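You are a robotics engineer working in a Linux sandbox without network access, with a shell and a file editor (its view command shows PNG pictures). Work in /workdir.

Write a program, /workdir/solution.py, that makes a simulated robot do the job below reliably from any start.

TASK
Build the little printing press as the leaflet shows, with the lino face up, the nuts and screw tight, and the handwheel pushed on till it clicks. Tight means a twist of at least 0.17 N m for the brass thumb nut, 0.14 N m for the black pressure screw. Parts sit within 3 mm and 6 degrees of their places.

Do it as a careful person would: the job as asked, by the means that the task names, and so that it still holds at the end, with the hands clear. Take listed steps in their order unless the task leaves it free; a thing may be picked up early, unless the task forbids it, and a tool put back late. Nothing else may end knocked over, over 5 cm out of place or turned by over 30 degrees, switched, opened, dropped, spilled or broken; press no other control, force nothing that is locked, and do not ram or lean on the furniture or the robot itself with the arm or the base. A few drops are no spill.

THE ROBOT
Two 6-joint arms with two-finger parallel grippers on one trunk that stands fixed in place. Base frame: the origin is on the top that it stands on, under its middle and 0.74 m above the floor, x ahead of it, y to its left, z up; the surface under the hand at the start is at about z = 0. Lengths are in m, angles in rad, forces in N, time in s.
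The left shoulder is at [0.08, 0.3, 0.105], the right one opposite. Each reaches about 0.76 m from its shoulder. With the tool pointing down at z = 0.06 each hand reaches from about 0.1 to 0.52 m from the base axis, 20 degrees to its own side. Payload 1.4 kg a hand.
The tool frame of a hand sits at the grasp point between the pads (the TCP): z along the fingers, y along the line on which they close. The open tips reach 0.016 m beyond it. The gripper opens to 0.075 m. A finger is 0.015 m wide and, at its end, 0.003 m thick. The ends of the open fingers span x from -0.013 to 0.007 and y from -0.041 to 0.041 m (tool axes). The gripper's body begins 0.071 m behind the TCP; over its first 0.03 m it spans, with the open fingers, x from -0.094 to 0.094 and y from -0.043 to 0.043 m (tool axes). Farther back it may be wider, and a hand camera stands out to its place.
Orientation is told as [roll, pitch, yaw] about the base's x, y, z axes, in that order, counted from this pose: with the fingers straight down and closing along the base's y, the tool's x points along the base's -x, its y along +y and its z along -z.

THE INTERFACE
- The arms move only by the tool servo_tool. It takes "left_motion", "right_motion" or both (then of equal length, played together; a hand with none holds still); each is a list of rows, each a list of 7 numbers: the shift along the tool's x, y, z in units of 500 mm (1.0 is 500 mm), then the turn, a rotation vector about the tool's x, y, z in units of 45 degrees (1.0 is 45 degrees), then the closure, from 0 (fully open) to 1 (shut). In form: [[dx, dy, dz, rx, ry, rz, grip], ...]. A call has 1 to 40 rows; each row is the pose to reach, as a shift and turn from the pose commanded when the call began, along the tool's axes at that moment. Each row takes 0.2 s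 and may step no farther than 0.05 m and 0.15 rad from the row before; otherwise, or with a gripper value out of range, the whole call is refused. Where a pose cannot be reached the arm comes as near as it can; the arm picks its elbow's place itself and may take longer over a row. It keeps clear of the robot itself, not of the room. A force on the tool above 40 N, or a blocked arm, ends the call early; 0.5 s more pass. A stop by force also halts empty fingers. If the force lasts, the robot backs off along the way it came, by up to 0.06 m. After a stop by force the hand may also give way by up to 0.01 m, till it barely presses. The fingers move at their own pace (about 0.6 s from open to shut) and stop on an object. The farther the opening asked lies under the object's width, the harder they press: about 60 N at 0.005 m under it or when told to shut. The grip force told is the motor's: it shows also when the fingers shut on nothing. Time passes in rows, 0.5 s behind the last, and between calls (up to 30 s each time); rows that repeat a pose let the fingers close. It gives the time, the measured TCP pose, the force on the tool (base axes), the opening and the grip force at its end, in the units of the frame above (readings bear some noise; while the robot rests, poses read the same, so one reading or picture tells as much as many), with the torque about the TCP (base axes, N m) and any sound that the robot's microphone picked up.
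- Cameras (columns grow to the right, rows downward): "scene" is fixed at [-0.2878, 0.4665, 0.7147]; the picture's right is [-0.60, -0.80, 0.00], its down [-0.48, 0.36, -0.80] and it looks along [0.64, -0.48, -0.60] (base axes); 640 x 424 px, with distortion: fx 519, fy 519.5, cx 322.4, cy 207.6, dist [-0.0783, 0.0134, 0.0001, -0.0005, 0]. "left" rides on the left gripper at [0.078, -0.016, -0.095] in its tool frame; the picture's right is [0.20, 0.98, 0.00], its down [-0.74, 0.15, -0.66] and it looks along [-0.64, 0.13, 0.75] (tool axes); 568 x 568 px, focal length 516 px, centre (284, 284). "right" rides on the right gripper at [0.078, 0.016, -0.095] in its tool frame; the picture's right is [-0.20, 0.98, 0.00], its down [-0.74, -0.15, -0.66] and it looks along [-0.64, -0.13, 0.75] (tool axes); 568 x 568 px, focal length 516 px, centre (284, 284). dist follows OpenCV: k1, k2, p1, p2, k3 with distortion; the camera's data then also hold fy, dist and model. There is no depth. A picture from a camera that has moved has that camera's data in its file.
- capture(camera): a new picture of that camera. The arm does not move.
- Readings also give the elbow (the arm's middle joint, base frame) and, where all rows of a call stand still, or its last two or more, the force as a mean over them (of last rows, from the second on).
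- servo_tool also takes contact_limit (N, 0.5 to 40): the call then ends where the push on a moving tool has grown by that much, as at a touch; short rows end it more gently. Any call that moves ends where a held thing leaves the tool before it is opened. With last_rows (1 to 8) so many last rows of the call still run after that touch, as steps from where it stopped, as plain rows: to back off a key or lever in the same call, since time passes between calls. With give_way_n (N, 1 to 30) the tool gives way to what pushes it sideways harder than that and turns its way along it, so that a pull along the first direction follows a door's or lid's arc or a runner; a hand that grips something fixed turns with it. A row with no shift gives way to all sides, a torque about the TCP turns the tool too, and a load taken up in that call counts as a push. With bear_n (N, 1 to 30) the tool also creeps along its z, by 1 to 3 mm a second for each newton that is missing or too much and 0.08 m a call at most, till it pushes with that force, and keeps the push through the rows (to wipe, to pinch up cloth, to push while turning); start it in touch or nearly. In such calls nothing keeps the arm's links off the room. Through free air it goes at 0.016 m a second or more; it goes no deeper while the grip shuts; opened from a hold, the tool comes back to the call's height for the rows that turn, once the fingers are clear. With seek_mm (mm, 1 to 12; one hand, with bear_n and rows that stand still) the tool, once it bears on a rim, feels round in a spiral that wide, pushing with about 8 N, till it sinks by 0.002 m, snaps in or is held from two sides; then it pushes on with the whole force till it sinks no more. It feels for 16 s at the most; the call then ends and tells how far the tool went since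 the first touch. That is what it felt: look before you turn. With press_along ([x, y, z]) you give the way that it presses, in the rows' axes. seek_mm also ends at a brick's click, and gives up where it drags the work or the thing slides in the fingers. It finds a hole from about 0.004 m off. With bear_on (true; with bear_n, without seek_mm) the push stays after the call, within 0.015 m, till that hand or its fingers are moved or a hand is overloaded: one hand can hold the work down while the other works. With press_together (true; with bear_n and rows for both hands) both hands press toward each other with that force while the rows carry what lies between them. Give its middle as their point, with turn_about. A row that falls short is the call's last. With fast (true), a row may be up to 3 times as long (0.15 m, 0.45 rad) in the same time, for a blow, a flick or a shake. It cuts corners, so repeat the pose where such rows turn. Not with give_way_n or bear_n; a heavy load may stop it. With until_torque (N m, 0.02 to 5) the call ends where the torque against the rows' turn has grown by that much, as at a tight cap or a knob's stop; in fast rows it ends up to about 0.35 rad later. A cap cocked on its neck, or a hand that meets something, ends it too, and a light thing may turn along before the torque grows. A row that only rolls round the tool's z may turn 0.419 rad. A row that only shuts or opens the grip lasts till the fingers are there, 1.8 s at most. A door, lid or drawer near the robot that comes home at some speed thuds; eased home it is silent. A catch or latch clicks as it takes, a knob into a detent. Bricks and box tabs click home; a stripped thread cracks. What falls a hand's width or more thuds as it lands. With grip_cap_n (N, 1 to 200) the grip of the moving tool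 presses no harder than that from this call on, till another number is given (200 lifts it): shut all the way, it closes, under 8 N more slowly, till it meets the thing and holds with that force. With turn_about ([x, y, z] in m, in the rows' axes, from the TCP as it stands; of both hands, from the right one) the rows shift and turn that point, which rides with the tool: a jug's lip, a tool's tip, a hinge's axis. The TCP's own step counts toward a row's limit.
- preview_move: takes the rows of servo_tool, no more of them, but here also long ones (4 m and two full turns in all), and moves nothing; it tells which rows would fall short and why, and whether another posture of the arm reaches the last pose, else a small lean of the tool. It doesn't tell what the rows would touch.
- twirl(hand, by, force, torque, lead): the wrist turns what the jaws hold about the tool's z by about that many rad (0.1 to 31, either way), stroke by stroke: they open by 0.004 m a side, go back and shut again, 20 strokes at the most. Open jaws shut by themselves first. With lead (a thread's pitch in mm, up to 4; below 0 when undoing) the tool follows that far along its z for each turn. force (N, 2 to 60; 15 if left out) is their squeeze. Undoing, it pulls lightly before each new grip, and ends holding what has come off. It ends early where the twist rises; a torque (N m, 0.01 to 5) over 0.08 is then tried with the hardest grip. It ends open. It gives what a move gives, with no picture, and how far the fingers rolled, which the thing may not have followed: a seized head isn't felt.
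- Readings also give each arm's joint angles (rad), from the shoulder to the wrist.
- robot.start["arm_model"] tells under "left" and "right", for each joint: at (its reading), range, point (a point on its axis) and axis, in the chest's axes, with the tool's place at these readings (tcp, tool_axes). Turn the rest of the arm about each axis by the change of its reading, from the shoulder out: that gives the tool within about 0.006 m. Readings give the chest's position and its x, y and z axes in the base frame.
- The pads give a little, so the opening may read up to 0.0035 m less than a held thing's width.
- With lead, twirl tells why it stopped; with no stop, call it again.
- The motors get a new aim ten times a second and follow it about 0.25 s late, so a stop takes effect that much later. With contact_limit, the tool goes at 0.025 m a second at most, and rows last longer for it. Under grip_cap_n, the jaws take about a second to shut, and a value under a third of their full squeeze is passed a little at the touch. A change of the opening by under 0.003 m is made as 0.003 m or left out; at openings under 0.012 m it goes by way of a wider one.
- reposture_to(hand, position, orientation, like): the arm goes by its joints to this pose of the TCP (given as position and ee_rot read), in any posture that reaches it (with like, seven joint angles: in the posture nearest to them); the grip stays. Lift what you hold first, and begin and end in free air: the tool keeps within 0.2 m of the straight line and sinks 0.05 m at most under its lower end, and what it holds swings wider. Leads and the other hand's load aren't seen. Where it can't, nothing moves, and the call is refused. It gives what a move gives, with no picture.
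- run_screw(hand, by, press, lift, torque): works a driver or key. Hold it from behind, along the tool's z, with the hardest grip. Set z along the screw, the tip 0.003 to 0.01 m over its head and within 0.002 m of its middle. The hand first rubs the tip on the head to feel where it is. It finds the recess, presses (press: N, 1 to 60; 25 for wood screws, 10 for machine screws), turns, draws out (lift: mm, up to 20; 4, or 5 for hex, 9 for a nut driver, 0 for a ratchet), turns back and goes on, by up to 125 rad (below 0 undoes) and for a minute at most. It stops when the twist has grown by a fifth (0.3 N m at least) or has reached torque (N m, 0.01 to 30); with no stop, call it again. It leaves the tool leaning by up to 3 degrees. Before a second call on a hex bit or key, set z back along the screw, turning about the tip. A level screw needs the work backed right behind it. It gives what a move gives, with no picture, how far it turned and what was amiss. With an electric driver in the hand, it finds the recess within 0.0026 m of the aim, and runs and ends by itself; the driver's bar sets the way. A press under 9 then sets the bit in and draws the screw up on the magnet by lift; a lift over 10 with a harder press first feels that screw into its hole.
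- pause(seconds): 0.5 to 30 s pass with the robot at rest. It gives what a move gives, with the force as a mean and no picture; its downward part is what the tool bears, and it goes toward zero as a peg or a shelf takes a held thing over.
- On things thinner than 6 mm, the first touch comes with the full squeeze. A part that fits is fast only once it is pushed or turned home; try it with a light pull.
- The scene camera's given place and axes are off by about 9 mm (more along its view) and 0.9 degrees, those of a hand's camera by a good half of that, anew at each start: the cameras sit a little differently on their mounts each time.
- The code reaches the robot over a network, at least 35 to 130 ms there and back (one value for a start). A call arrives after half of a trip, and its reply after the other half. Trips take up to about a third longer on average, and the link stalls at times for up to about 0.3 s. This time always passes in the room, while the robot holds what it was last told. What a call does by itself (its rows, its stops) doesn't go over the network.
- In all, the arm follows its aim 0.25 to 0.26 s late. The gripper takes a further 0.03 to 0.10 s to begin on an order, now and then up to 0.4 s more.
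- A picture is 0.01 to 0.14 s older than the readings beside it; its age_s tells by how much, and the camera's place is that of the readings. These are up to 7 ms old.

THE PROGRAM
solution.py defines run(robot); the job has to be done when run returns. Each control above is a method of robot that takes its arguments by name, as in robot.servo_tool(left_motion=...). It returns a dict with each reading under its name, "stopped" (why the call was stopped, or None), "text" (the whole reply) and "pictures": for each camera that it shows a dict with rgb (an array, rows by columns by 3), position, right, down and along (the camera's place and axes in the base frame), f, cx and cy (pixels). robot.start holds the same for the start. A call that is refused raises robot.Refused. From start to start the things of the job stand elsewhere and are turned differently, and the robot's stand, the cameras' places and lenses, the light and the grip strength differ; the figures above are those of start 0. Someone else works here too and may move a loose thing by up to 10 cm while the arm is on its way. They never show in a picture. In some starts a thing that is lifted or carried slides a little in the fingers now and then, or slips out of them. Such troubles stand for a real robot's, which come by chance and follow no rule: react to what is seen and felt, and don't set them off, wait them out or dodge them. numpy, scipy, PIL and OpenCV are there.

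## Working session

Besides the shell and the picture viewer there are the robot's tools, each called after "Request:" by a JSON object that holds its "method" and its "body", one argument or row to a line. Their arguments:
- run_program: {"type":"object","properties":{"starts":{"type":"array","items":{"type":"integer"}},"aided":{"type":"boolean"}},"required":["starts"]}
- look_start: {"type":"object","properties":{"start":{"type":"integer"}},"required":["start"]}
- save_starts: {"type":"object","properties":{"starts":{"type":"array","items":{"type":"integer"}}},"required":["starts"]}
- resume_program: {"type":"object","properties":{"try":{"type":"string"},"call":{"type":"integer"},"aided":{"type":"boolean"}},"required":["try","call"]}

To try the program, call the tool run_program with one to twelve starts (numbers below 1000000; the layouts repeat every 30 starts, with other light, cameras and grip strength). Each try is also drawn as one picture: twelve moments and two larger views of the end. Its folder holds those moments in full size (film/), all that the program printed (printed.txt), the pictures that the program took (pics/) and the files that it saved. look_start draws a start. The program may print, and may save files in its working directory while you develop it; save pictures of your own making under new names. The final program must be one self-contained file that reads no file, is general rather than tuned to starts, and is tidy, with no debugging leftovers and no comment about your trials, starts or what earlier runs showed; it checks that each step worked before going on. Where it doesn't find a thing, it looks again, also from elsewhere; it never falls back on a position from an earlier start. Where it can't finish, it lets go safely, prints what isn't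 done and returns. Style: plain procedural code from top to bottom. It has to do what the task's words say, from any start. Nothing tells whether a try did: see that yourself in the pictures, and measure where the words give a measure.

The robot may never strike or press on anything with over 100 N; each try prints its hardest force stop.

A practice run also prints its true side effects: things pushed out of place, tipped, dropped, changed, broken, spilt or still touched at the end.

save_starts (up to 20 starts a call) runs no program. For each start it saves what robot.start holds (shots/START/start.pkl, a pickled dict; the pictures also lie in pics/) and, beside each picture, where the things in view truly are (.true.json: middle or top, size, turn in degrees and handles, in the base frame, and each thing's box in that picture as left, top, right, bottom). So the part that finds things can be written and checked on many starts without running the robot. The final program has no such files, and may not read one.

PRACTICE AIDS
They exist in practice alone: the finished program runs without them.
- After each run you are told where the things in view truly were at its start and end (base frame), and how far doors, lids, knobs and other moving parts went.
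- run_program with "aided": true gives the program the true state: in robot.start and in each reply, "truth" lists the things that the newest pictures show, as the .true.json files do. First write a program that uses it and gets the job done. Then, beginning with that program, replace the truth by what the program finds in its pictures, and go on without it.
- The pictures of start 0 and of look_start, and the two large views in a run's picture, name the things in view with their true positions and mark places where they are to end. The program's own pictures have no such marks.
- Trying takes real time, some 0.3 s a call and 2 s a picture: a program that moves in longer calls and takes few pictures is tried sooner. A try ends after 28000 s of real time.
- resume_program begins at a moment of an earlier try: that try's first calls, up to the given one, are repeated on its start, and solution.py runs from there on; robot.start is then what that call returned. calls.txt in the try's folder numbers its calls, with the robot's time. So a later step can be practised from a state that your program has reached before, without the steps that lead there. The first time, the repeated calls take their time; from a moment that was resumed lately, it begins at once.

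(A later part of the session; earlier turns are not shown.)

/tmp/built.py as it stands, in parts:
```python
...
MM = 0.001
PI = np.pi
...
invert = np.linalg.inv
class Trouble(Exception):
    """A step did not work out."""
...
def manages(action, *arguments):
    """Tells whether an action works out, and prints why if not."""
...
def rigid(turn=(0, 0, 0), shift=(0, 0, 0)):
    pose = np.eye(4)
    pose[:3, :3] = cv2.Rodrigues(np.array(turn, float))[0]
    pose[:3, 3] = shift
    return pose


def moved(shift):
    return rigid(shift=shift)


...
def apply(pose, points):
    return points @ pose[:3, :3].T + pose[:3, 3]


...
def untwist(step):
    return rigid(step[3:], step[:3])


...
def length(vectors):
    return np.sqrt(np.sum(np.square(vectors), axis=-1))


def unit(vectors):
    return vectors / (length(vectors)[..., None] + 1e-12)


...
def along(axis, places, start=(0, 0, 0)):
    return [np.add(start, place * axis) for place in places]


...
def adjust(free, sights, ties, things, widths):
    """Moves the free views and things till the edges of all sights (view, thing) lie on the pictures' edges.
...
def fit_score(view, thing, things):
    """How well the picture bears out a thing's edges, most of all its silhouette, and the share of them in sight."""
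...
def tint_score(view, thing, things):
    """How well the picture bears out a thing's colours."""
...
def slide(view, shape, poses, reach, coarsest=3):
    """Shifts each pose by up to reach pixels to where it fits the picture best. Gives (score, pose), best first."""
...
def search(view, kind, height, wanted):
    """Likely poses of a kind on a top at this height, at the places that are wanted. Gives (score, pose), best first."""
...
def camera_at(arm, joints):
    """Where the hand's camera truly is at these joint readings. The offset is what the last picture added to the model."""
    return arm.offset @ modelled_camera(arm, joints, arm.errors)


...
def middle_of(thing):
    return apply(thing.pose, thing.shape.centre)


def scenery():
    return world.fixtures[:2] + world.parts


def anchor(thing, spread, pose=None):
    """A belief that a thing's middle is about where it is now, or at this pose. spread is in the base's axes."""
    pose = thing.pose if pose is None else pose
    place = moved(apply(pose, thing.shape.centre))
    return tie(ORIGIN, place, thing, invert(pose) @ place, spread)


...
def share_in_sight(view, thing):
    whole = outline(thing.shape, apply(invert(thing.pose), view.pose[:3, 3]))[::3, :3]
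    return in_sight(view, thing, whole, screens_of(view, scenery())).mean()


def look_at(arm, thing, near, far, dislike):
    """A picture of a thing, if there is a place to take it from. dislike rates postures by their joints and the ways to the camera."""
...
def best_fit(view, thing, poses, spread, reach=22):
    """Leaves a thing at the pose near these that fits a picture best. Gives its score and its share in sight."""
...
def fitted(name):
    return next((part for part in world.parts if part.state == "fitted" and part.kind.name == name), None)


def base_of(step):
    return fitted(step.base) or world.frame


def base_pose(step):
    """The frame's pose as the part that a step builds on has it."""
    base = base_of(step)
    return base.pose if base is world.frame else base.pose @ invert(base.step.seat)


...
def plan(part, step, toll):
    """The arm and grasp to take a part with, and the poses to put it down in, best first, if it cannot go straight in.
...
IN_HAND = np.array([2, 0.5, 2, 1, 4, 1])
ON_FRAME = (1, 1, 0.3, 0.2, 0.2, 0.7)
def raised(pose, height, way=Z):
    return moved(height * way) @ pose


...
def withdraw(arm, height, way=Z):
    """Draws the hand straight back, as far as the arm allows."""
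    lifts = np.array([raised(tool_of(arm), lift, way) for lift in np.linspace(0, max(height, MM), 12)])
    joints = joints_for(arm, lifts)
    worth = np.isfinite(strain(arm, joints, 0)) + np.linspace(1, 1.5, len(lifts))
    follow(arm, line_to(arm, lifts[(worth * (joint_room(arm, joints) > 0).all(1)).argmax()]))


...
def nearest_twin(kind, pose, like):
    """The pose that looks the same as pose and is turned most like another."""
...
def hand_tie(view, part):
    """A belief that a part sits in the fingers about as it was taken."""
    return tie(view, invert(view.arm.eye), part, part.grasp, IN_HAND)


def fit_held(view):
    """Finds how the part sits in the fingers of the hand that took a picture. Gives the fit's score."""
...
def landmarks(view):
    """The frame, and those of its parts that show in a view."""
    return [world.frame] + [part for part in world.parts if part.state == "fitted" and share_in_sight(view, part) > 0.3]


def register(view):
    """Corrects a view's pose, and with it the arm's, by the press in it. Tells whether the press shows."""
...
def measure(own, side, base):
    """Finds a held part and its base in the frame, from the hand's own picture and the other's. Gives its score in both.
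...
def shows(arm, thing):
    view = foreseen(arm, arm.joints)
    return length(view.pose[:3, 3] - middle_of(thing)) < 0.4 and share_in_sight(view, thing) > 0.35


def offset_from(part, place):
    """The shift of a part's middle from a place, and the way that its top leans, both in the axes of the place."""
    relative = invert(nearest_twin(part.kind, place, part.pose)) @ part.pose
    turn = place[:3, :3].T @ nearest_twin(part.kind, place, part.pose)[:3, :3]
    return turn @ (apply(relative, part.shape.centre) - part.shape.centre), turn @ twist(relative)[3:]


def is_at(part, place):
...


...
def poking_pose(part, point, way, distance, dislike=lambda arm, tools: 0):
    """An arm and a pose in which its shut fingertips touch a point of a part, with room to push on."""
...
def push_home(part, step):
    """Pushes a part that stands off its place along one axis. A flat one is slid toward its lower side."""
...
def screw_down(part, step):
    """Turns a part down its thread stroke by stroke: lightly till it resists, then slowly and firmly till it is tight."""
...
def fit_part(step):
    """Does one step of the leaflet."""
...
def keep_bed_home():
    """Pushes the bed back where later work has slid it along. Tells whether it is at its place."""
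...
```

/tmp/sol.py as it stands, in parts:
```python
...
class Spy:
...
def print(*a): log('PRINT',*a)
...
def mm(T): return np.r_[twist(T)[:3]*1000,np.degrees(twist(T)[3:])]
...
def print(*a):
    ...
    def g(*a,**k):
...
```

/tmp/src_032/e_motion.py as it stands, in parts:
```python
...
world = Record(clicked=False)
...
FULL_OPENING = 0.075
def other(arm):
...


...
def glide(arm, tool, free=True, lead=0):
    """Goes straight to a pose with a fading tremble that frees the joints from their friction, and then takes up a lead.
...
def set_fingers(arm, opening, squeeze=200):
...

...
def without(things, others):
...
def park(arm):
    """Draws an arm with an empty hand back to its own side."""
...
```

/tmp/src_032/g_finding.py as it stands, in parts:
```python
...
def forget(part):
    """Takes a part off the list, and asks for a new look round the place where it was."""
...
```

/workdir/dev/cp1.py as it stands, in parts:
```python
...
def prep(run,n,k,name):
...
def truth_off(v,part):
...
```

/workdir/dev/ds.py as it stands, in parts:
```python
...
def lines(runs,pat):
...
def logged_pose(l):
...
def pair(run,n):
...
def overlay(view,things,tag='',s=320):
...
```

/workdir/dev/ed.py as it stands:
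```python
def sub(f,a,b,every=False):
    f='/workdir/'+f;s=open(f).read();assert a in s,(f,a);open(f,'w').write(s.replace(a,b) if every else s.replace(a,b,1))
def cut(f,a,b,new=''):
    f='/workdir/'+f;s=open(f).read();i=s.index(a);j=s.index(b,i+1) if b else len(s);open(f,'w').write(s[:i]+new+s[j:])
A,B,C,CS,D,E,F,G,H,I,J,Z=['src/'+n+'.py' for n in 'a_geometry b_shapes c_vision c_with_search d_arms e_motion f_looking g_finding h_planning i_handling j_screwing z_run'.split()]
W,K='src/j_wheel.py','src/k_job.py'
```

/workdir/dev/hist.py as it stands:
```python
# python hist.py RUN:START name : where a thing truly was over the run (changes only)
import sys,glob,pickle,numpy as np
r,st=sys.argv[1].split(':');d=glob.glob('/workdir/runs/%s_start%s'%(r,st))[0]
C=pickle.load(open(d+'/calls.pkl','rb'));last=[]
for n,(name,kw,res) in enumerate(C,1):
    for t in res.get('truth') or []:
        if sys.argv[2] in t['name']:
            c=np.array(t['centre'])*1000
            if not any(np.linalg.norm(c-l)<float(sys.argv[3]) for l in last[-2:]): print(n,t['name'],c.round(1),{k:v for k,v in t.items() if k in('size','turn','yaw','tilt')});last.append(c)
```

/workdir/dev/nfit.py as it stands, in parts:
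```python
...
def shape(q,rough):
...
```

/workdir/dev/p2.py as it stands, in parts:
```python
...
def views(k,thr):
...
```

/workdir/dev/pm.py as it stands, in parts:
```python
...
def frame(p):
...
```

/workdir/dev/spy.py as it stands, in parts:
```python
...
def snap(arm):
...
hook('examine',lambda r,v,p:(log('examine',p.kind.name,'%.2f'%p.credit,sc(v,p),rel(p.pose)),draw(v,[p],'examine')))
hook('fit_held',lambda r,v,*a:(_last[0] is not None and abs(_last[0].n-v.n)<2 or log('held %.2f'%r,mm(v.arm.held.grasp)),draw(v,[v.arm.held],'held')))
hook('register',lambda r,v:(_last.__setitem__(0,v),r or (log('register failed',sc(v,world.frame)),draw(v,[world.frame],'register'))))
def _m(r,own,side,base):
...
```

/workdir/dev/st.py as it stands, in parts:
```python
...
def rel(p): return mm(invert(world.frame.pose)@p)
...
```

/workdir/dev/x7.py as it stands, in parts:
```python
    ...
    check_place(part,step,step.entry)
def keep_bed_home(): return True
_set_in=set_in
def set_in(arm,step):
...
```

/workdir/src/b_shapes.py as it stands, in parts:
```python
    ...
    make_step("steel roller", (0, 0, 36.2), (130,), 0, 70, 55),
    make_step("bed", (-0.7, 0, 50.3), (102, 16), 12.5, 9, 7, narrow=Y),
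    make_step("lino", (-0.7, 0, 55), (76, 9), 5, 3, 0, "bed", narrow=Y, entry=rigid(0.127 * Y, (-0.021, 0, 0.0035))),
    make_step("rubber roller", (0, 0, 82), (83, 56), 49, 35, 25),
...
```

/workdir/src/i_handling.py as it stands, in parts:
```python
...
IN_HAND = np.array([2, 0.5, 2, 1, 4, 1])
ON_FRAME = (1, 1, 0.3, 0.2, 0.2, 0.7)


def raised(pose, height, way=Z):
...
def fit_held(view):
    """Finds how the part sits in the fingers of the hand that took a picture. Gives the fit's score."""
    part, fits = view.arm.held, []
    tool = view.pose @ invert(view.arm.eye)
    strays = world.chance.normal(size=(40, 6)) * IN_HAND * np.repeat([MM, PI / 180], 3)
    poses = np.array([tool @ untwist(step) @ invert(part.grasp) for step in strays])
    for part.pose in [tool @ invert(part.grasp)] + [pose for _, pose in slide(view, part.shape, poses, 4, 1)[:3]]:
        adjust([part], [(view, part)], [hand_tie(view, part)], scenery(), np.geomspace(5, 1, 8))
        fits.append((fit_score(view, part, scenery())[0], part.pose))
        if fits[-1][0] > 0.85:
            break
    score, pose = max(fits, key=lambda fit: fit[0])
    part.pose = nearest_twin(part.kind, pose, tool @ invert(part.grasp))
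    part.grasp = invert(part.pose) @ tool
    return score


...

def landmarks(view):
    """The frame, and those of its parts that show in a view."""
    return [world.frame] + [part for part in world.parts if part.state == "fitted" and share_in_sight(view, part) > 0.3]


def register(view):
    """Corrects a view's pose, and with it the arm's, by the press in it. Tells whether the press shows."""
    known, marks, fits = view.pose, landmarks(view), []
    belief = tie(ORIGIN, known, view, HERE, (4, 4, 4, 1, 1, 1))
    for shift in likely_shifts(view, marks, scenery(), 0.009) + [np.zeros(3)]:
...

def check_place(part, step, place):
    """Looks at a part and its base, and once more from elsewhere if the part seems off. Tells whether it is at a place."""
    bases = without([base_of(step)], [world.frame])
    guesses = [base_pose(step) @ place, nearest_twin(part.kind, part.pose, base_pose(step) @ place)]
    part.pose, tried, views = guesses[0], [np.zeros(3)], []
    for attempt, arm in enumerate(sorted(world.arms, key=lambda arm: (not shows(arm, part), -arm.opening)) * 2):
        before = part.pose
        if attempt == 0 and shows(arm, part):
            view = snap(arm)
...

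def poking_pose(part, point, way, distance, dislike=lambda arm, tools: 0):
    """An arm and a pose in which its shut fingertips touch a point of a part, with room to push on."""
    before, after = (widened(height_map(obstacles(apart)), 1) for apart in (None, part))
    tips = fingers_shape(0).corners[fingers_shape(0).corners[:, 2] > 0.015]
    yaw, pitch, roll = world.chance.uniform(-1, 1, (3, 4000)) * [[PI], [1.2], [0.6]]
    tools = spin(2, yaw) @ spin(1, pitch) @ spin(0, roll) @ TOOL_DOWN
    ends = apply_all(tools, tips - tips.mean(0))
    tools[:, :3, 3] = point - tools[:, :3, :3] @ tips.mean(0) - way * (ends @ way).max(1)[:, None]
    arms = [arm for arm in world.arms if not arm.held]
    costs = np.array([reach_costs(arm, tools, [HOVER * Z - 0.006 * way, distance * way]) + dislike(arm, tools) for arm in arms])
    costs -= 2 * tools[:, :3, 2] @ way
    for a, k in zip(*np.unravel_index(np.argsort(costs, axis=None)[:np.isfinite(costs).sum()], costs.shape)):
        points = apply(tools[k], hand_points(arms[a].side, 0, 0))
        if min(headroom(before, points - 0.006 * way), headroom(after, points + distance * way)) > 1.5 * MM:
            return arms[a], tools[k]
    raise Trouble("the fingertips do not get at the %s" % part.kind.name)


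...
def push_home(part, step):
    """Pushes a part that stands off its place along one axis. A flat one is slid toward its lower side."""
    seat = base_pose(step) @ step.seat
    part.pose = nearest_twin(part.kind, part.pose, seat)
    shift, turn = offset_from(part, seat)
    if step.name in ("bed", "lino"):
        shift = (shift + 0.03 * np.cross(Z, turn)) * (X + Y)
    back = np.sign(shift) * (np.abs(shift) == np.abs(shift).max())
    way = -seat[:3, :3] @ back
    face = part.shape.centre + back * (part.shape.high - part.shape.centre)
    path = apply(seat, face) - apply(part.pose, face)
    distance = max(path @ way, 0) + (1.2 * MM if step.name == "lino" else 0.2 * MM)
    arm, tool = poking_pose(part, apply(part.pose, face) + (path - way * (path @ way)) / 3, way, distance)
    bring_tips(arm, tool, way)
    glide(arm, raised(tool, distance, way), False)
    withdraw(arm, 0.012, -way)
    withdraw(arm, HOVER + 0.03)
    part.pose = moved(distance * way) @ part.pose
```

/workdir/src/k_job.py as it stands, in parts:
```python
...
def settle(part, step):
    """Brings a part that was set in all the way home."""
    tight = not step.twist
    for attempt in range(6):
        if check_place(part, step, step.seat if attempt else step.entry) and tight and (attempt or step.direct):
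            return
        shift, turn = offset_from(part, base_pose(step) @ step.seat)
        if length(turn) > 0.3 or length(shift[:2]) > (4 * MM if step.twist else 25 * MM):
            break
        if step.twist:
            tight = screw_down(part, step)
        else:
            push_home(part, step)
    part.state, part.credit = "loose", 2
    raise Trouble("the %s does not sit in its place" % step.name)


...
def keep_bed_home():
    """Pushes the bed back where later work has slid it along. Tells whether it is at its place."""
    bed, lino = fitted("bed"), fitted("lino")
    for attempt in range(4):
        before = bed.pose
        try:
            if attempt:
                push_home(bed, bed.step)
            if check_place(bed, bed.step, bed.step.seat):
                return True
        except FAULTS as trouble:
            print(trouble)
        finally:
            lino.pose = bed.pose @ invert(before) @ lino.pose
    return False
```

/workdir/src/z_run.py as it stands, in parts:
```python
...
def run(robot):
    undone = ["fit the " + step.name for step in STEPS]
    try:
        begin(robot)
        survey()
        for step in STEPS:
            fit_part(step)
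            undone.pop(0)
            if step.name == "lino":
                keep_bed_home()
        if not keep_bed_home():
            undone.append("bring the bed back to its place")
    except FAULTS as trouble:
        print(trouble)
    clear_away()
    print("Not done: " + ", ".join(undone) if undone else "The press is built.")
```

```bash
cd /workdir; sed -n 1,135p src/e_motion.py; cd dev; python hist.py 032:100 lino 1.5 | sed -n 1,14p | cut -c1-130; W=150 ./lg 027:15 362 375; W=150 ./lg 032:104 1085 1104
```

```text
# ---------------------------------------------------------------- commanding the arms
# A joint trails its command by its friction (the play) and by its load (the droop).

world = Record(clicked=False)
PLAY = np.array([5, 8, 10, 9, 7, 7]) * 0.001
STIFFNESS = np.array([80, 80, 80, 10, 10, 4])
FULL_OPENING = 0.075


def other(arm):
    return world.arms[arm is world.arms[0]]


def take(reading):
    for arm in world.arms:
        arm.joints = solve(arm, read_pose(reading, arm.name))
        arm.opening = reading[arm.name + "_gripper_width"]
        if arm.held:
            arm.held.pose = tool_at(arm, arm.joints) @ invert(arm.held.grasp)
    world.reading = reading
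    world.clicked |= any(word in reading["text"].partition("heard:")[2] for word in ("click", "snap"))


def check_hold(arm):
    part = arm.held
    if part and arm.opening < part.width * MM * 0.75 - 2 * MM:
        arm.held = None
        forget(part)
        set_fingers(arm, FULL_OPENING / 3)
        raise Trouble("the %s slipped out of the fingers" % part.kind.name)


def send(arm, aims, **options):
    """Plays commanded postures as rows, and tells whether all of them were followed."""
    aims = [aim for start, end in zip([arm.aim, *aims], aims) for aim in spaced(arm, start, end, 0.047, 0.145)]
    for first in range(0, len(aims), 24):
        batch = np.array(aims[first:first + 24])
        steps = [twist(pose) for pose in invert(links(arm, arm.aim)[-1]) @ links(arm, batch)[-1]]
        rows = [[*(step[:3] / 0.5).tolist(), *(step[3:] / (PI / 4)).tolist(), float(arm.closure)] for step in steps]
        try:
            take(world.robot.servo_tool(**{arm.name + "_motion": rows}, **options))
        except world.robot.Refused as refusal:
            raise Trouble("a move was refused: %s" % refusal)
        short = world.reading["stopped"] or "out of reach" in world.reading["text"]
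        if "would meet" in world.reading["text"]:
            arm.bars = np.vstack([arm.bars, arm.joints])
        arm.aim, arm.droop = (arm.joints, np.zeros(6)) if short else (batch[-1], arm.droop)
        check_hold(arm)
        if short:
            return False
    return True


def spaced(arm, start, end, shift, turn):
    """Postures from after start to end, so that the tool steps no farther than shift and turn."""
    tools = links(arm, np.linspace(start, end, 11))[-1]
    steps = np.array([twist(invert(a) @ b) for a, b in zip(tools, tools[1:])])
    count = int(10 * max(length(steps[:, :3]).max() / shift, length(steps[:, 3:]).max() / turn)) + 1
    return list(np.linspace(start, end, count + 1)[1:])


def line_to(arm, tool, shift=0.01, turn=0.06):
    """Postures along the straight line from the fingers to a pose."""
    here = tool_at(arm, arm.joints)
    step = twist(invert(here) @ tool)
    count = int(max(length(step[:3]) / shift, length(step[3:]) / turn)) + 1
    return postures_for(arm, [here @ untwist(step * (k + 1) / count) for k in range(count)])


def postures_for(arm, tools):
    postures = joints_for(arm, np.array(tools))
    if not np.isfinite(postures).all():
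        raise Trouble("the %s arm is too short" % arm.name)
    return postures.clip(arm.limits[:, 0] + 0.025, arm.limits[:, 1] - 0.025)


def follow(arm, postures, **options):
    """Goes through postures, with each joint's command ahead by its play."""
    aims = postures + arm.droop + PLAY * np.tanh(np.diff(np.vstack([arm.joints, postures]), axis=0) / 0.002)
    return send(arm, aims, **options)


def lead_for(arm, point, force):
    """How far the joints' commands have to lead for the hand to push on one of its points with a force."""
    places = apply_all(tool_at(arm, arm.joints + 1e-4 * np.eye(7)[:, :6]), point[None])[:, 0]
    return (places[:6] - places[6]) / 1e-4 @ force / STIFFNESS


def learn_droop(arm, posture, gain):
    """What is too much for a droop tells that the command stands elsewhere than believed, as it may after a stop."""
    droop = arm.droop + gain * (posture - arm.joints)
    arm.droop = droop.clip(-0.03, 0.03)
    arm.aim = arm.aim + arm.droop - droop


def glide(arm, tool, free=True, lead=0):
    """Goes straight to a pose with a fading tremble that frees the joints from their friction, and then takes up a lead.

    Free air tells the droop. Gives the shift from that pose to where the fingers end."""
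    postures = line_to(arm, tool, 0.01 if free else 0.003)
    ways = PLAY * np.array(list(itertools.product((1, -1), repeat=6)))
    tips = links(arm, postures[-1] + np.vstack([ways, np.zeros(6)]))[-1][:, :3, 3]
    sizes = np.concatenate([np.full(len(postures), 2.6), np.geomspace(3.2, 0.9, 14), [0]])
    tremble = (sizes * (-1) ** np.arange(len(sizes)))[:, None] * ways[length(tips[:-1] - tips[-1]).argmin()]
    aims = np.vstack([postures, postures[-1] + lead * ramp(np.arange(15), 1, 9)[:, None]]) + arm.droop + tremble
    if send(arm, aims) and free:
        learn_droop(arm, postures[-1], 0.9 if len(postures) > 1 else 0.5)
    return tool_at(arm, arm.joints)[:3, 3] - tool[:3, 3]


def advance(arm, tool):
    """Goes straight on to a pose in short strides, till something is in the way. Gives how far short it ends."""
    way = unit(tool[:3, 3] - tool_at(arm, arm.joints)[:3, 3])
    postures = line_to(arm, tool, 0.006)
    for stride in np.array_split(postures, (len(postures) + 3) // 4):
        follow(arm, stride)
        if (tool_at(arm, stride[-1]) - tool_at(arm, arm.joints))[:3, 3] @ way > 5 * MM:
            break
    return (tool - tool_at(arm, arm.joints))[:3, 3] @ way


def relax(arm):
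    """Stops pushing, and stays."""
    send(arm, spaced(arm, arm.aim, arm.joints + arm.droop, 0.02, 0.1))


def set_fingers(arm, opening, squeeze=200):
    arm.closure = np.clip(1 - opening / FULL_OPENING, 0, 1)
    send(arm, [arm.aim] * (3 if squeeze == 200 else 5), grip_cap_n=squeeze)


# ---------------------------------------------------------------- finding a free way

def without(things, others):
1 lino block [165.  23.  13.] {'size': [0.044, 0.054, 0.013], 'yaw': 32.0, 'tilt': 0}
234 lino block [165.  25.  55.] {'size': [0.044, 0.054, 0.013], 'yaw': 31.0, 'tilt': 1}
236 lino block [ 313. -131.  149.] {'size': [0.044, 0.054, 0.013], 'yaw': 89.0, 'tilt': 8}
237 lino block [ 313. -131.  141.] {'size': [0.044, 0.054, 0.013], 'yaw': 90.0, 'tilt': 8}
240 lino block [ 317. -130.  148.] {'size': [0.044, 0.054, 0.013], 'yaw': 89.0, 'tilt': 0}
243 lino block [ 315. -129.  151.] {'size': [0.044, 0.054, 0.013], 'yaw': 90.0, 'tilt': 0}
246 lino block [ 317. -129.  152.] {'size': [0.044, 0.054, 0.013], 'yaw': 90.0, 'tilt': 0}
249 lino block [ 317. -130.   81.] {'size': [0.044, 0.054, 0.013], 'yaw': 90.0, 'tilt': 0}
254 lino block [ 308. -130.   78.] {'size': [0.044, 0.054, 0.013], 'yaw': 88.0, 'tilt': 3}
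257 lino block [ 309. -133.   86.] {'size': [0.044, 0.054, 0.013], 'yaw': 88.0, 'tilt': 0}
258 lino block [ 306. -132.   74.] {'size': [0.044, 0.054, 0.013], 'yaw': 88.0, 'tilt': 1}
259 lino block [ 310. -133.   73.] {'size': [0.044, 0.054, 0.013], 'yaw': 89.0, 'tilt': 0}
273 lino block [ 331. -133.   70.] {'size': [0.044, 0.054, 0.013], 'yaw': 89.0, 'tilt': 7}
310 lino block [ 331. -136.   71.] {'size': [0.044, 0.054, 0.013], 'yaw': 89.0, 'tilt': 8}
362 seat bed False 0.90/0.48/0.79 [1.5 -0.6 50.5 0.2 0 0] 
362 poke right 2.4055864484545 [82.2 -11.7 66.8] [-0.1 0.7 -0.7]
363 fingers 0 -> 0.0
367 glide [-1.1 0.5 0.3]
369 glide [1.2 0.1 2.2]
371 press [0.8 -0.2 -1] F [-0.8 0.8 -0.2]
374 seat bed True 0.89/0.53/0.75 [1.2 -0.1 50.8 0.1 0.1 0] 
1085 seat bed False 0.44/0.53/0.77 [3.9 0.1 50.4 -0.4 0.5 0.1] 
1085 poke left 4.882025420163311 [87.4 9.9 66.9] [-0.3 -0.6 -0.8]
1086 fingers 0 -> 0.0
1090 glide [-0.6 1.1 -1.9]
1092 glide [-0.3 0.8 -0.9]
1094 press [3.4 0.5 -0.6] F [0.6 0.6 -0.2]
1104 seat bed False 0.63/0.55/0.50 [2.9 0.1 50.6 0.6 0.3 0.5] 
1104 poke left 3.836842138787481 [85.7 10.6 67.4] [-0.2 -0.7 -0.7]
```

```bash
cd /workdir/dev; export OMP_NUM_THREADS=1 OPENBLAS_NUM_THREADS=1
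cat > /tmp/t.py <<'EOF'
import sys; sys.path.insert(0,'/workdir/dev')
from ds import *
ims=[]
for n in (239,242,253):
    own,side=pair('032:100',n);p=own.arm.held;g0=p.grasp.copy();print(n,'start',mm(p.grasp),'%.2f'%fit_score(own,p,scenery())[0])
    if n==239: G=g0
    ims.append(overlay(own,[p],'start'))
    print(' side reg',register(side),'share %.2f'%share_in_sight(side,p),'own reg',register(own))
    print(' held %.2f'%fit_held(own),mm(invert(G)@p.grasp))
    own,side=pair('032:100',n);p=own.arm.held
    print(' measure',np.round(measure(own,side,fitted('bed')),2),mm(invert(G)@p.grasp));ims+=[overlay(own,[p],'end'),overlay(side,[p],'side')]
cv2.imwrite('/workdir/pics/a.png',np.vstack([np.hstack(ims[k:k+3]) for k in (0,3,6)])[...,::-1])
EOF
python /tmp/t.py
```

```text
239 start [ 26.8  -0.2  16.  166.1   2.  -68.6] 0.71
 side reg False share 0.00 own reg True
 held 0.85 [-1.   0.5  1.6 -0.5 -0.7 -0.4]
 measure [0.81 0.  ] [-1.3  0.7  2.2 -0.7 -0.8 -0.7]
242 start [  25.9    0.3   15.6 -161.1   -1.8   79.9] 0.90
 side reg False share 0.00 own reg True
 held 0.97 [ 0.2 -0.4  0.3  0.2 -7.9 -0.1]
 measure [0.96 0.  ] [ 0.3 -0.3  0.2  0.1 -7.9 -0.2]
253 start [ 25.9   0.3  15.6 161.    2.4 -79.8] 0.72
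 side reg True share 0.31 own reg True
 held 0.83 [ 0.2 -0.5  0.3  0.  -7.9 -0.3]
 measure [0.79 0.74] [ 0.1 -0.5  0.5  0.4 -8.  -0.1]
```

View /workdir/pics/a.png

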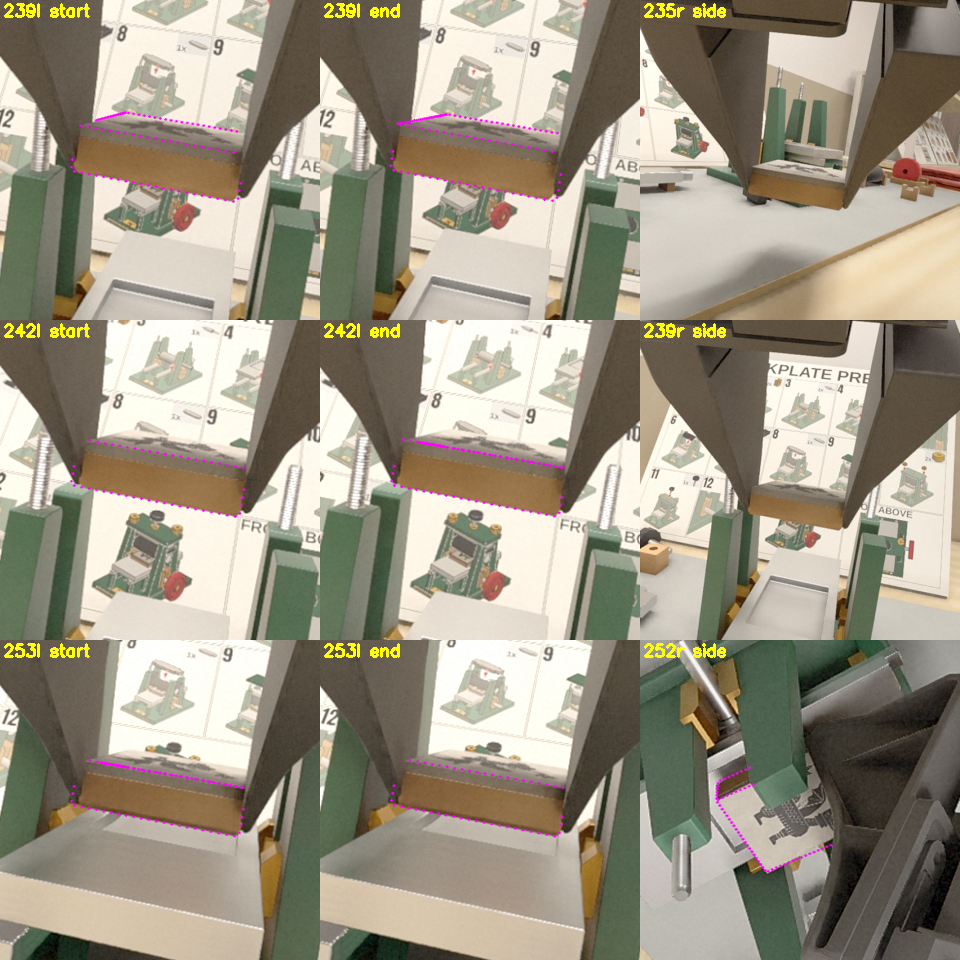

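```bash
cd /workdir; export OMP_NUM_THREADS=1 OPENBLAS_NUM_THREADS=1
cat > /tmp/e2.py <<'EOF'
import sys; sys.path.insert(0,'/workdir/dev')
from ed import *
sub(I,'''    strays = world.chance.normal(size=(40, 6)) * IN_HAND * np.repeat([MM, PI / 180], 3)
    poses = np.array([tool @ untwist(step) @ invert(part.grasp) for step in strays])
    for part.pose in [tool @ invert(part.grasp)] + [pose for _, pose in slide(view, part.shape, poses, 4, 1)[:3]]:
        adjust([part], [(view, part)], [hand_tie(view, part)], scenery(), np.geomspace(5, 1, 8))
        fits.append((fit_score(view, part, scenery())[0], part.pose))
        if fits[-1][0] > 0.85:
            break
    score, pose = max(fits, key=lambda fit: fit[0])
    part.pose = nearest_twin(part.kind, pose, tool @ invert(part.grasp))
''','''    known = tool @ invert(part.grasp)
    strays = world.chance.normal(size=(40, 6)) * IN_HAND * np.repeat([MM, PI / 180], 3)
    poses = np.array([tool @ untwist(step) @ invert(part.grasp) for step in strays])
    for part.pose in [known] + [pose for _, pose in slide(view, part.shape, poses, 4, 1)[:3]]:
        adjust([part], [(view, part)], [hand_tie(view, part)], scenery(), np.geomspace(5, 1, 8))
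        part.pose, score = nearest_twin(part.kind, part.pose, known), fit_score(view, part, scenery())[0]
        fits.append((score - 0.035 * length(apply(part.pose, part.shape.cloud) - apply(known, part.shape.cloud)).max() / MM, part.pose))
        if score > 0.85:
            break
    _, part.pose = max(fits, key=lambda fit: fit[0])
''')
sub(I,'''    """Finds how the part sits in the fingers of the hand that took a picture. Gives the fit's score."""''','''    """Finds how the part sits in the fingers of the hand that took a picture. It takes a much better fit to believe in a big shift."""''')
sub(I,'''    part.grasp = invert(part.pose) @ tool
    return score
''','''    part.grasp = invert(part.pose) @ tool
''')
sub(I,'''def landmarks(view):
    """The frame, and those of its parts that show in a view."""
    return [world.frame] + [part for part in world.parts if part.state == "fitted" and share_in_sight(view, part) > 0.3]


def register(view):
    """Corrects a view's pose, and with it the arm's, by the press in it. Tells whether the press shows."""
    known, marks, fits = view.pose, landmarks(view), []
''','''def landmarks(view, unsure):
    """The frame, and those of its parts that show in a view and are not of an unsure kind."""
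    parts = [part for part in world.parts if part.state == "fitted" and part.kind.name not in unsure]
    return [world.frame] + [part for part in parts if share_in_sight(view, part) > 0.3]


def register(view, unsure=()):
    """Corrects a view's pose, and with it the arm's, by the press in it. Tells whether the press shows."""
    known, marks, fits = view.pose, landmarks(view, unsure), []
''')
sub(I,'''ON_FRAME = (1, 1, 0.3, 0.2, 0.2, 0.7)
''','''ON_FRAME = (1, 1, 0.3, 0.2, 0.2, 0.7)
SLIDING = ("bed", "lino")
''')
cut(I,'def check_place(part, step, place):','def poking_pose(','''def inspect_part(arm, part, tried):
    """A picture of a part in the press, from none of the tried ways. The bed's place shows well only from its side."""
    sideways = part.kind.name == "bed"

    def dislike(joints, ways):
        return 2 * (ways @ np.array(tried).T).max(1) + sideways * (20 * ways[:, 0] ** 2 + 3 * ways[:, 2] ** 2)

    if len(tried) == 1 and shows(arm, part) and not sideways:
        return snap(arm)
    park(other(arm))
    set_fingers(arm, FULL_OPENING)
    return look_at(arm, part, 0.19 + part.shape.radius / 2, 0.33, dislike)


def fit_placed(part, step, views, place):
    """Fits a part and its base to all views, close to a place unless that spoils the fit in the last. Tells whether it shows there."""
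    things, free_score = without([part, base_of(step)], [world.frame]), fit_score(views[-1], part, scenery())[0]
    known, play = [thing.pose for thing in things], np.array([10 if step.name == "bed" else 0.5] + [0.5] * 5)
    for slack in (1, 8):
        for thing, pose in zip(things, known):
            thing.pose = pose
        beliefs = [anchor(part, slack * play, nearest_twin(part.kind, place, part.pose))] + [anchor(base, ON_FRAME) for base in things[1:]]
        adjust(things, list(itertools.product(views, things)), beliefs, scenery(), (5, 4, 3, 2, 1.5, 1, 1))
        score = fit_score(views[-1], part, scenery())[0]
        if score > free_score - 0.15:
            break
    part.pose = nearest_twin(part.kind, part.pose, place)
    return score > 0.5 and score + 0.4 * tint_score(views[-1], part, scenery()) > 0.7


def check_place(part, step, place):
    """Looks at a part and its base, and once more from elsewhere if the part seems off. Tells whether it is at a place."""
    guesses = [base_pose(step) @ place, nearest_twin(part.kind, part.pose, base_pose(step) @ place)]
    part.pose, tried, views = guesses[0], [np.zeros(3)], []
    for arm in sorted(world.arms, key=lambda arm: (not shows(arm, part), -arm.opening)) * 2:
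        before, view = part.pose, inspect_part(arm, part, tried)
        tried.append(unit(camera_at(arm, arm.joints)[:3, 3] - middle_of(part)))
        score, share = best_fit(view, part, guesses, (2, 2, 4, 2, 2, 2)) if view and register(view, SLIDING) else (0, 0)
        if score < 0.7 or share < 0.25 or not fit_placed(part, step, views + [view], guesses[0]):
            part.pose = before
            continue
        views.append(view)
        if is_at(part, base_pose(step) @ place) or len(views) > 1:
            break
    if not views:
        if part.state != "fitted":
            forget(part)
        raise Trouble("the %s is not seen in its place" % part.kind.name)
    return is_at(part, base_pose(step) @ place)


''')
sub(I,'''    if step.name in ("bed", "lino"):
        shift''','''    if step.name in SLIDING:
        shift''')
sub(I,'''    glide(arm, raised(tool, distance, way), False)
    withdraw(arm, 0.012, -way)''','''    short = -glide(arm, raised(tool, distance, way), False) @ way
    if step.name == "bed":
        glide(arm, raised(tool, distance + np.clip(short + 0.5 * MM, 0, 4 * MM), way), False)
    withdraw(arm, 0.012, -way)''')
sub(K,'''            tight = screw_down(part, step)
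        else:
            push_home(part, step)
''','''            tight = screw_down(part, step)
        elif not manages(push_home, part, step) and attempt:
            break
''')
cut(K,'def keep_bed_home():','\x00','') if 0 else None
sub(K,'''def keep_bed_home():
    """Pushes the bed back where later work has slid it along. Tells whether it is at its place."""''','''def keep_bed_home(leeway):
    """Pushes the bed back where later work has slid it along. Tells whether it is within leeway of its place."""''')
sub(K,'''            if check_place(bed, bed.step, bed.step.seat):
                return True''','''            if check_place(bed, bed.step, bed.step.seat) and abs(offset_from(bed, base_pose(bed.step) @ bed.step.seat)[0][0]) < leeway:
                return True''')
sub(Z,'''            fit_part(step)
            undone.pop(0)
            if step.name == "lino":
                keep_bed_home()
        if not keep_bed_home():''','''            if step.name in ("rubber roller", "screw"):
                keep_bed_home(1.5 * MM)
            fit_part(step)
            undone.pop(0)
        if not keep_bed_home(2.2 * MM):''')
sub(B,'"bed", (-0.7, 0, 50.3)','"bed", (-0.5, 0, 50.3)');sub(B,'"lino", (-0.7, 0, 55)','"lino", (-0.5, 0, 55)')
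EOF
python /tmp/e2.py; grep -n "fit_held(" src/*.py; sed -n 135,232p src/e_motion.py; grep -n "def forget" -A14 src/g_finding.py
sed -i "s/hook('register',lambda r,v:/hook('register',lambda r,v,*a:/; s/log('held %.2f'%r,mm/log('held',sc(v,v.arm.held),mm/" dev/spy.py
```

```text
src/i_handling.py:56:def fit_held(view):
src/i_handling.py:97:    fit_held(snap(arm))
src/i_handling.py:188:    fit_held(own)
def without(things, others):
    return [thing for thing in things if not any(thing is other for other in others)]


def obstacles(apart):
    return without(world.fixtures + world.parts, [apart])


def hand_of(arm):
    return hand_shape(arm.side, 5 * round(arm.opening / 0.005))


def clearance(arm, joints, far=0.05):
    """For a stack of postures: how far arm, hand and load keep from everything else, and their lowest points."""
    middles = balls(arm, joints)
    tools = tool_at(arm, joints)
    others = np.vstack([balls(other(arm), other(arm).joints), POLE[:, :3], middles[0, :1]])
    sizes = np.concatenate([RADII, POLE[:, 3], RADII[:1]])
    room = np.minimum(body_gap(arm, joints, middles) + 0.01, ball_gap(middles, RADII, others[:len(RADII)], RADII) - 0.008)
    points = apply_all(tools, hand_of(arm).cloud)
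    if arm.held:
        load = apply_all(tools @ invert(arm.held.grasp), arm.held.shape.cloud)
        room = np.minimum(room, ball_gap(load, np.zeros(load.shape[1]), others, sizes))
        points = np.hstack([points, load])
    lowest = points[..., 2].min(1)
    radii = np.concatenate([RADII[6:len(ARM_BALLS)], np.zeros(points.shape[1])])
    points = np.hstack([middles[:, 6:len(ARM_BALLS)], points])
    for thing in obstacles(arm.held):
        local = apply(invert(thing.pose), points)
        outside = np.maximum(thing.shape.low - local, local - thing.shape.high).max(-1) - radii
        near = outside < far
        if near.any():
            outside[near] = depth(thing.shape, local[near]) - np.broadcast_to(radii, near.shape)[near]
            room = np.minimum(room, outside.min(1))
    return np.minimum(room, far), lowest


def route(arm, goal):
    """Postures that lead to the goal, clear of everything and high over the table; none if there is no way."""
    ends = np.array([arm.joints, goal])
    room, low = clearance(arm, ends)
    places = tool_at(arm, ends)
    if room[1] < -0.005:
        return []

    def free(joints):
        away = length(tool_at(arm, joints)[:, None, :3, 3] - places[:, :3, 3])
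        clear, lowest = clearance(arm, joints)
        return ((clear > np.minimum(world.margin, (room - 0.002 + 0.15 * away).min(1)))
                & (lowest > np.minimum(0.07 + world.margin, (low - 0.002 + 0.4 * away).min(1))))

    nodes = [ends - lift * np.eye(6)[1] for lift in (0.1, 0.2, 0.35, 0.5, 0.7)]
    for step in (0.03, 0.06, 0.1):
        nodes += [joints_for(arm, places @ moved(-step * Z)), joints_for(arm, moved(step * Z) @ places)]
    shares = world.chance.uniform(size=(150, 1))
    nodes.append(ends[0] + shares * (ends[1] - ends[0]) + world.chance.normal((0, -0.4, 0, 0, 0, 0), 0.35, (150, 6)))
    nodes = np.vstack(nodes)
    nodes = nodes[np.isfinite(nodes).all(1)].clip(arm.limits[:, 0] + 0.04, arm.limits[:, 1] - 0.04)
    nodes = np.vstack([ends, nodes[free(nodes)]])
    costs = length((nodes[:, None] - nodes) * [1, 1, 1, 0.7, 0.7, 0.4]) + 0.1
    checked = set()
    for _ in range(400):
        before = dijkstra(costs, indices=1, return_predecessors=True)[1]
        if before[0] < 0:
            break
        path = [0]
        while path[-1] != 1:
            path.append(before[path[-1]])
        for leg in zip(path, path[1:]):
            if leg not in checked and not free(np.array(spaced(arm, *nodes[list(leg)], 0.012, 0.06))).all():
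                costs[leg] = costs[leg[::-1]] = np.inf
                break
            checked.add(leg)
        else:
            return nodes[path[1:]]
    return []


def travel(arm, goal):
    """Goes to a posture. Where the hand is hemmed in it rises, where it is held up it backs off, and it tries another way."""
    for _ in range(3):
        postures, arm.offset = [arm.joints], np.eye(4)
        for posture in route(arm, goal):
            postures += spaced(arm, postures[-1], posture, 0.035, 0.11)
        if len(postures) > 1 and follow(arm, np.array(postures[1:])):
            return learn_droop(arm, goal, 0.5)
        back = postures[:length(postures - arm.joints).argmin()][:-4:-1]
        if back:
            follow(arm, np.array(spaced(arm, arm.joints, back[0], 0.035, 0.11) + back[1:]))
        else:
            withdraw(arm, 0.05)
    raise Trouble("the %s arm finds no free way" % arm.name)


def park(arm):
    """Draws an arm with an empty hand back to its own side."""
    if np.abs(arm.joints - arm.rest).max() > 0.1 and not arm.held:
        travel(arm, arm.rest)
117:def forget(part):
118-    """Takes a part off the list, and asks for a new look round the place where it was."""
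119-    world.parts, part.state = without(world.parts, [part]), "lost"
120-    near = np.exp(-(length(CELLS[:, :2] - middle_of(part)[:2]) / 0.12) ** 4)
121-    world.unseen = np.maximum(world.unseen, 3 * near * (promise(CELLS) > 0))
122-
123-
124-def doubt(part):
125-    """Forgets a part, and trusts later sightings in its place less."""
126-    world.mistakes.append((part.kind, middle_of(part)))
127-    forget(part)
128-
129-
130-def examine(view, part):
131-    """Fits a loose part anew on a close picture, whichever way up it lies. Tells whether it is there."""
```

```bash
cd /workdir/dev; export OMP_NUM_THREADS=1 OPENBLAS_NUM_THREADS=1
cat > /tmp/t.py <<'EOF'
import sys; sys.path.insert(0,'/workdir/dev')
from cp1 import *
import st
ims=[]
for n in (263,276):
    v,part,step=prep('032:100',n,4,'lino');place=base_pose(step)@(step.entry if n==263 else step.seat)
    print(register(v,SLIDING),np.round(best_fit(v,part,[place],(2,2,4,2,2,2)),2),rel(part.pose));ims.append(overlay(v,[part],'free'))
    print(fit_placed(part,step,[v],place),rel(part.pose),is_at(part,place),truth_off(v,part));ims.append(overlay(v,[part],'placed'))
cv2.imwrite('/workdir/pics/a.png',np.hstack(ims)[...,::-1])
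def bt(arm,tool,way): print('  push',arm.name,way.round(1),rel(tool)[:3],tool[:3,2].round(1));raise Trouble('ok')
st.bring_tips=bt
for y,x in ((-3,1),(3,1),(-6,0),(-2,-2),(2,-6)):
  for tilt in (7,):
    part.pose=world.frame.pose@moved(np.array([x,y,57.6])*MM)@rigid(np.radians(tilt)*np.sign(y)*X);part.state='set';print(y,x,rel(part.pose))
    try: push_home(part,step)
    except Trouble as t: print('  ',t)
    part.state='loose'
    try: a,g,d=plan(part,step,3);print('  plan',a.name,g.width,mm(g.pose),len(d),g.cost)
    except Trouble as t: print('  ',t);world.parts.append(part)
EOF
python /tmp/t.py
```

```text
True [0.97 0.85] [-20.1  -2.5  60.4   1.4   0.7  -1.2]
True [-20.1  -2.6  60.5   1.4   0.5  -1.2] False [-20.014  -2.789  -6.056]
True [0.95 0.59] [ 0.5 -2.4 63.5  0.4 -0.4 -0.5]
True [-0.2 -2.5 63.7  0.2 -0.4 -0.7] False [ 0.994 -3.012 -8.997]
-3 1 [ 1.  -3.  57.6 -7.  -0.   0. ]
   the fingertips do not get at the lino
  plan right 54 [  -0.     4.    21.3 -114.9  114.9   22.9] 0 4.262006390392624
3 1 [ 1.   3.  57.6  7.  -0.   0. ]
   the fingertips do not get at the lino
  plan right 54 [   0.    -2.2   20.8 -123.4  123.4    8.1] 12 5.978072100550099
-6 0 [-0.  -6.  57.6 -7.  -0.   0. ]
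   the fingertips do not get at the lino
  plan right 54 [  -0.     4.1   20.6 -114.9  114.9   22.9] 0 3.9324472134405113
-2 -2 [-2.  -2.  57.6 -7.  -0.   0. ]
   the fingertips do not get at the lino
  plan right 54 [  -0.   -13.3   20.4 -119.3  119.3   15.7] 12 6.188564137614513
2 -6 [-6.   2.  57.6  7.  -0.   0. ]
   the fingertips do not get at the lino
  plan right 54 [  -0.    -2.2   20.8 -123.4  123.4    8.1] 12 5.9759573681803495
```

View /workdir/pics/a.png

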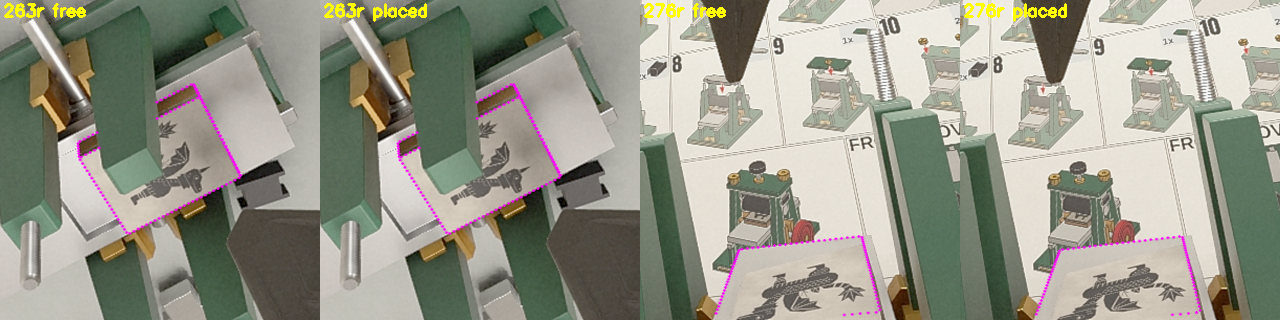

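```bash
cd /workdir/dev; export OMP_NUM_THREADS=1 OPENBLAS_NUM_THREADS=1
cat > cp4.py <<'EOF'
from cp1 import *
N=0
for run,n,k,l in lines([sys.argv[1]],'seat'):
    name=re.search(r'seat (.*) (True|False)',l)[1]
    try: v,part,step=prep(run,n,k,name)
    except Exception as e: continue
    if name=='bed' and abs(unit(v.pose[:3,3]-middle_of(part))[1])<0.7: continue
    nom=nearest_twin(part.kind,base_pose(step)@step.seat,part.pose);lp=logged_pose(l)
    ent=nearest_twin(part.kind,base_pose(step)@step.entry,part.pose)
    if length((lp-ent)[:3,3])<length((lp-nom)[:3,3]): nom=ent
    ok=register(v,SLIDING);s,sh=best_fit(v,part,[nom],(2,2,4,2,2,2));seen=ok and s>=.7 and sh>=.25 and fit_placed(part,step,[v],nom);at=seen and is_at(part,nom);N+=1
    tr=truth_off(v,part);sft,trn=offset_from(part,nom)
    if at!=('True' in l): print(run,n,name,'was','True' in l,'seen',seen,'%.2f'%s,(sft*1000).round(1),np.degrees(trn).round(0),'true',None if tr is None else tr.round(0),flush=True)
print(N)
EOF
(python cp4.py 031 > /tmp/a1 2>&1 & python cp4.py 032 > /tmp/a2 2>&1; wait); cat /tmp/a1 /tmp/a2 | cut -c1-140
```

```text
031:60 138 bearing was True seen True 0.88 [0.4 4.6 2.1] [-1.  0.  1.] true [ -1.  41. -33.]
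031:60 722 nut was True seen False 0.69 [ 0.8 -0.6 -2.1] [-1. -2. -0.] true [ 19. -41.  72.]
031:63 731 nut was True seen True 0.97 [-0.3  4.1 -3.9] [-1. -0. -0.] true [-20.  41.  66.]
031:67 289 lino was True seen True 0.96 [0.3 2.6 2.4] [-1. -7.  3.] true [-21.   2.  -6.]
031:67 468 yoke was True seen True 0.90 [-2.9 -0.3  1.8] [-1. -1. -3.] true [-0. -0. 40.]
031:68 411 rubber roller was True seen True 0.92 [ 2.6 -0.3 -1.4] [ 1. -0.  2.] true [-0.  1.  9.]
031:69 300 lino was True seen True 0.84 [ 0.   3.9 -0.5] [1. 2. 6.] true [-19.   0.  -8.]
031:69 400 block was True seen True 0.91 [ 2.6 -0.3 -1.3] [-2.  1. -1.] true [ 0. 41. 27.]
031:83 182 steel roller was True seen False 0.68 [ 0.5  1.1 -1.1] [ 4. -0.  2.] true [ -0. -12. -37.]
031:83 256 lino was True seen True 0.83 [ 1.2 -0.4  1.8] [-1.  0.  2.] true [-19.   0.  -7.]
031:85 274 lino was False seen True 0.81 [0.4 0.1 0.4] [-0.  1.  0.] true [-24.  -0.  -7.]
171
032:100 263 lino was True seen True 0.97 [ 0.1 -2.2  1.3] [ 1. -7. -1.] true [-20.  -3.  -6.]
032:100 276 lino was True seen True 0.95 [-0.2 -2.2  8. ] [-0. -1.  0.] true [ 1. -3. -9.]
032:100 312 rubber roller was True seen True 0.77 [ 4.7  2.2 -0.4] [-4. -0.  5.] true [-0.  0. 12.]
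032:100 354 block was False seen True 0.91 [-0.4 -0.5 -0.8] [-0. -0. -0.] true [ 0. 41. 25.]
032:101 637 nut was True seen True 0.94 [-0.5 -2.5  1.7] [-0. -0.  0.] true [-17.  41.  66.]
032:103 292 lino was True seen True 0.87 [ 1.4 -3.7 -0.3] [-1.  1.  1.] true [-18.  -0.  -7.]
032:104 228 bed was True seen True 0.86 [5.4 0.  0.5] [0. 0. 0.] true [  5.  -0. -18.]
032:104 262 lino was True seen True 0.88 [1.9 0.  1.2] [0. 1. 0.] true [-17.   0.  -7.]
032:110 932 screw was True seen True 0.84 [-4.4 -2.1  3.8] [ 3. -3.  0.] true [-13.  -6.  83.]
184
```

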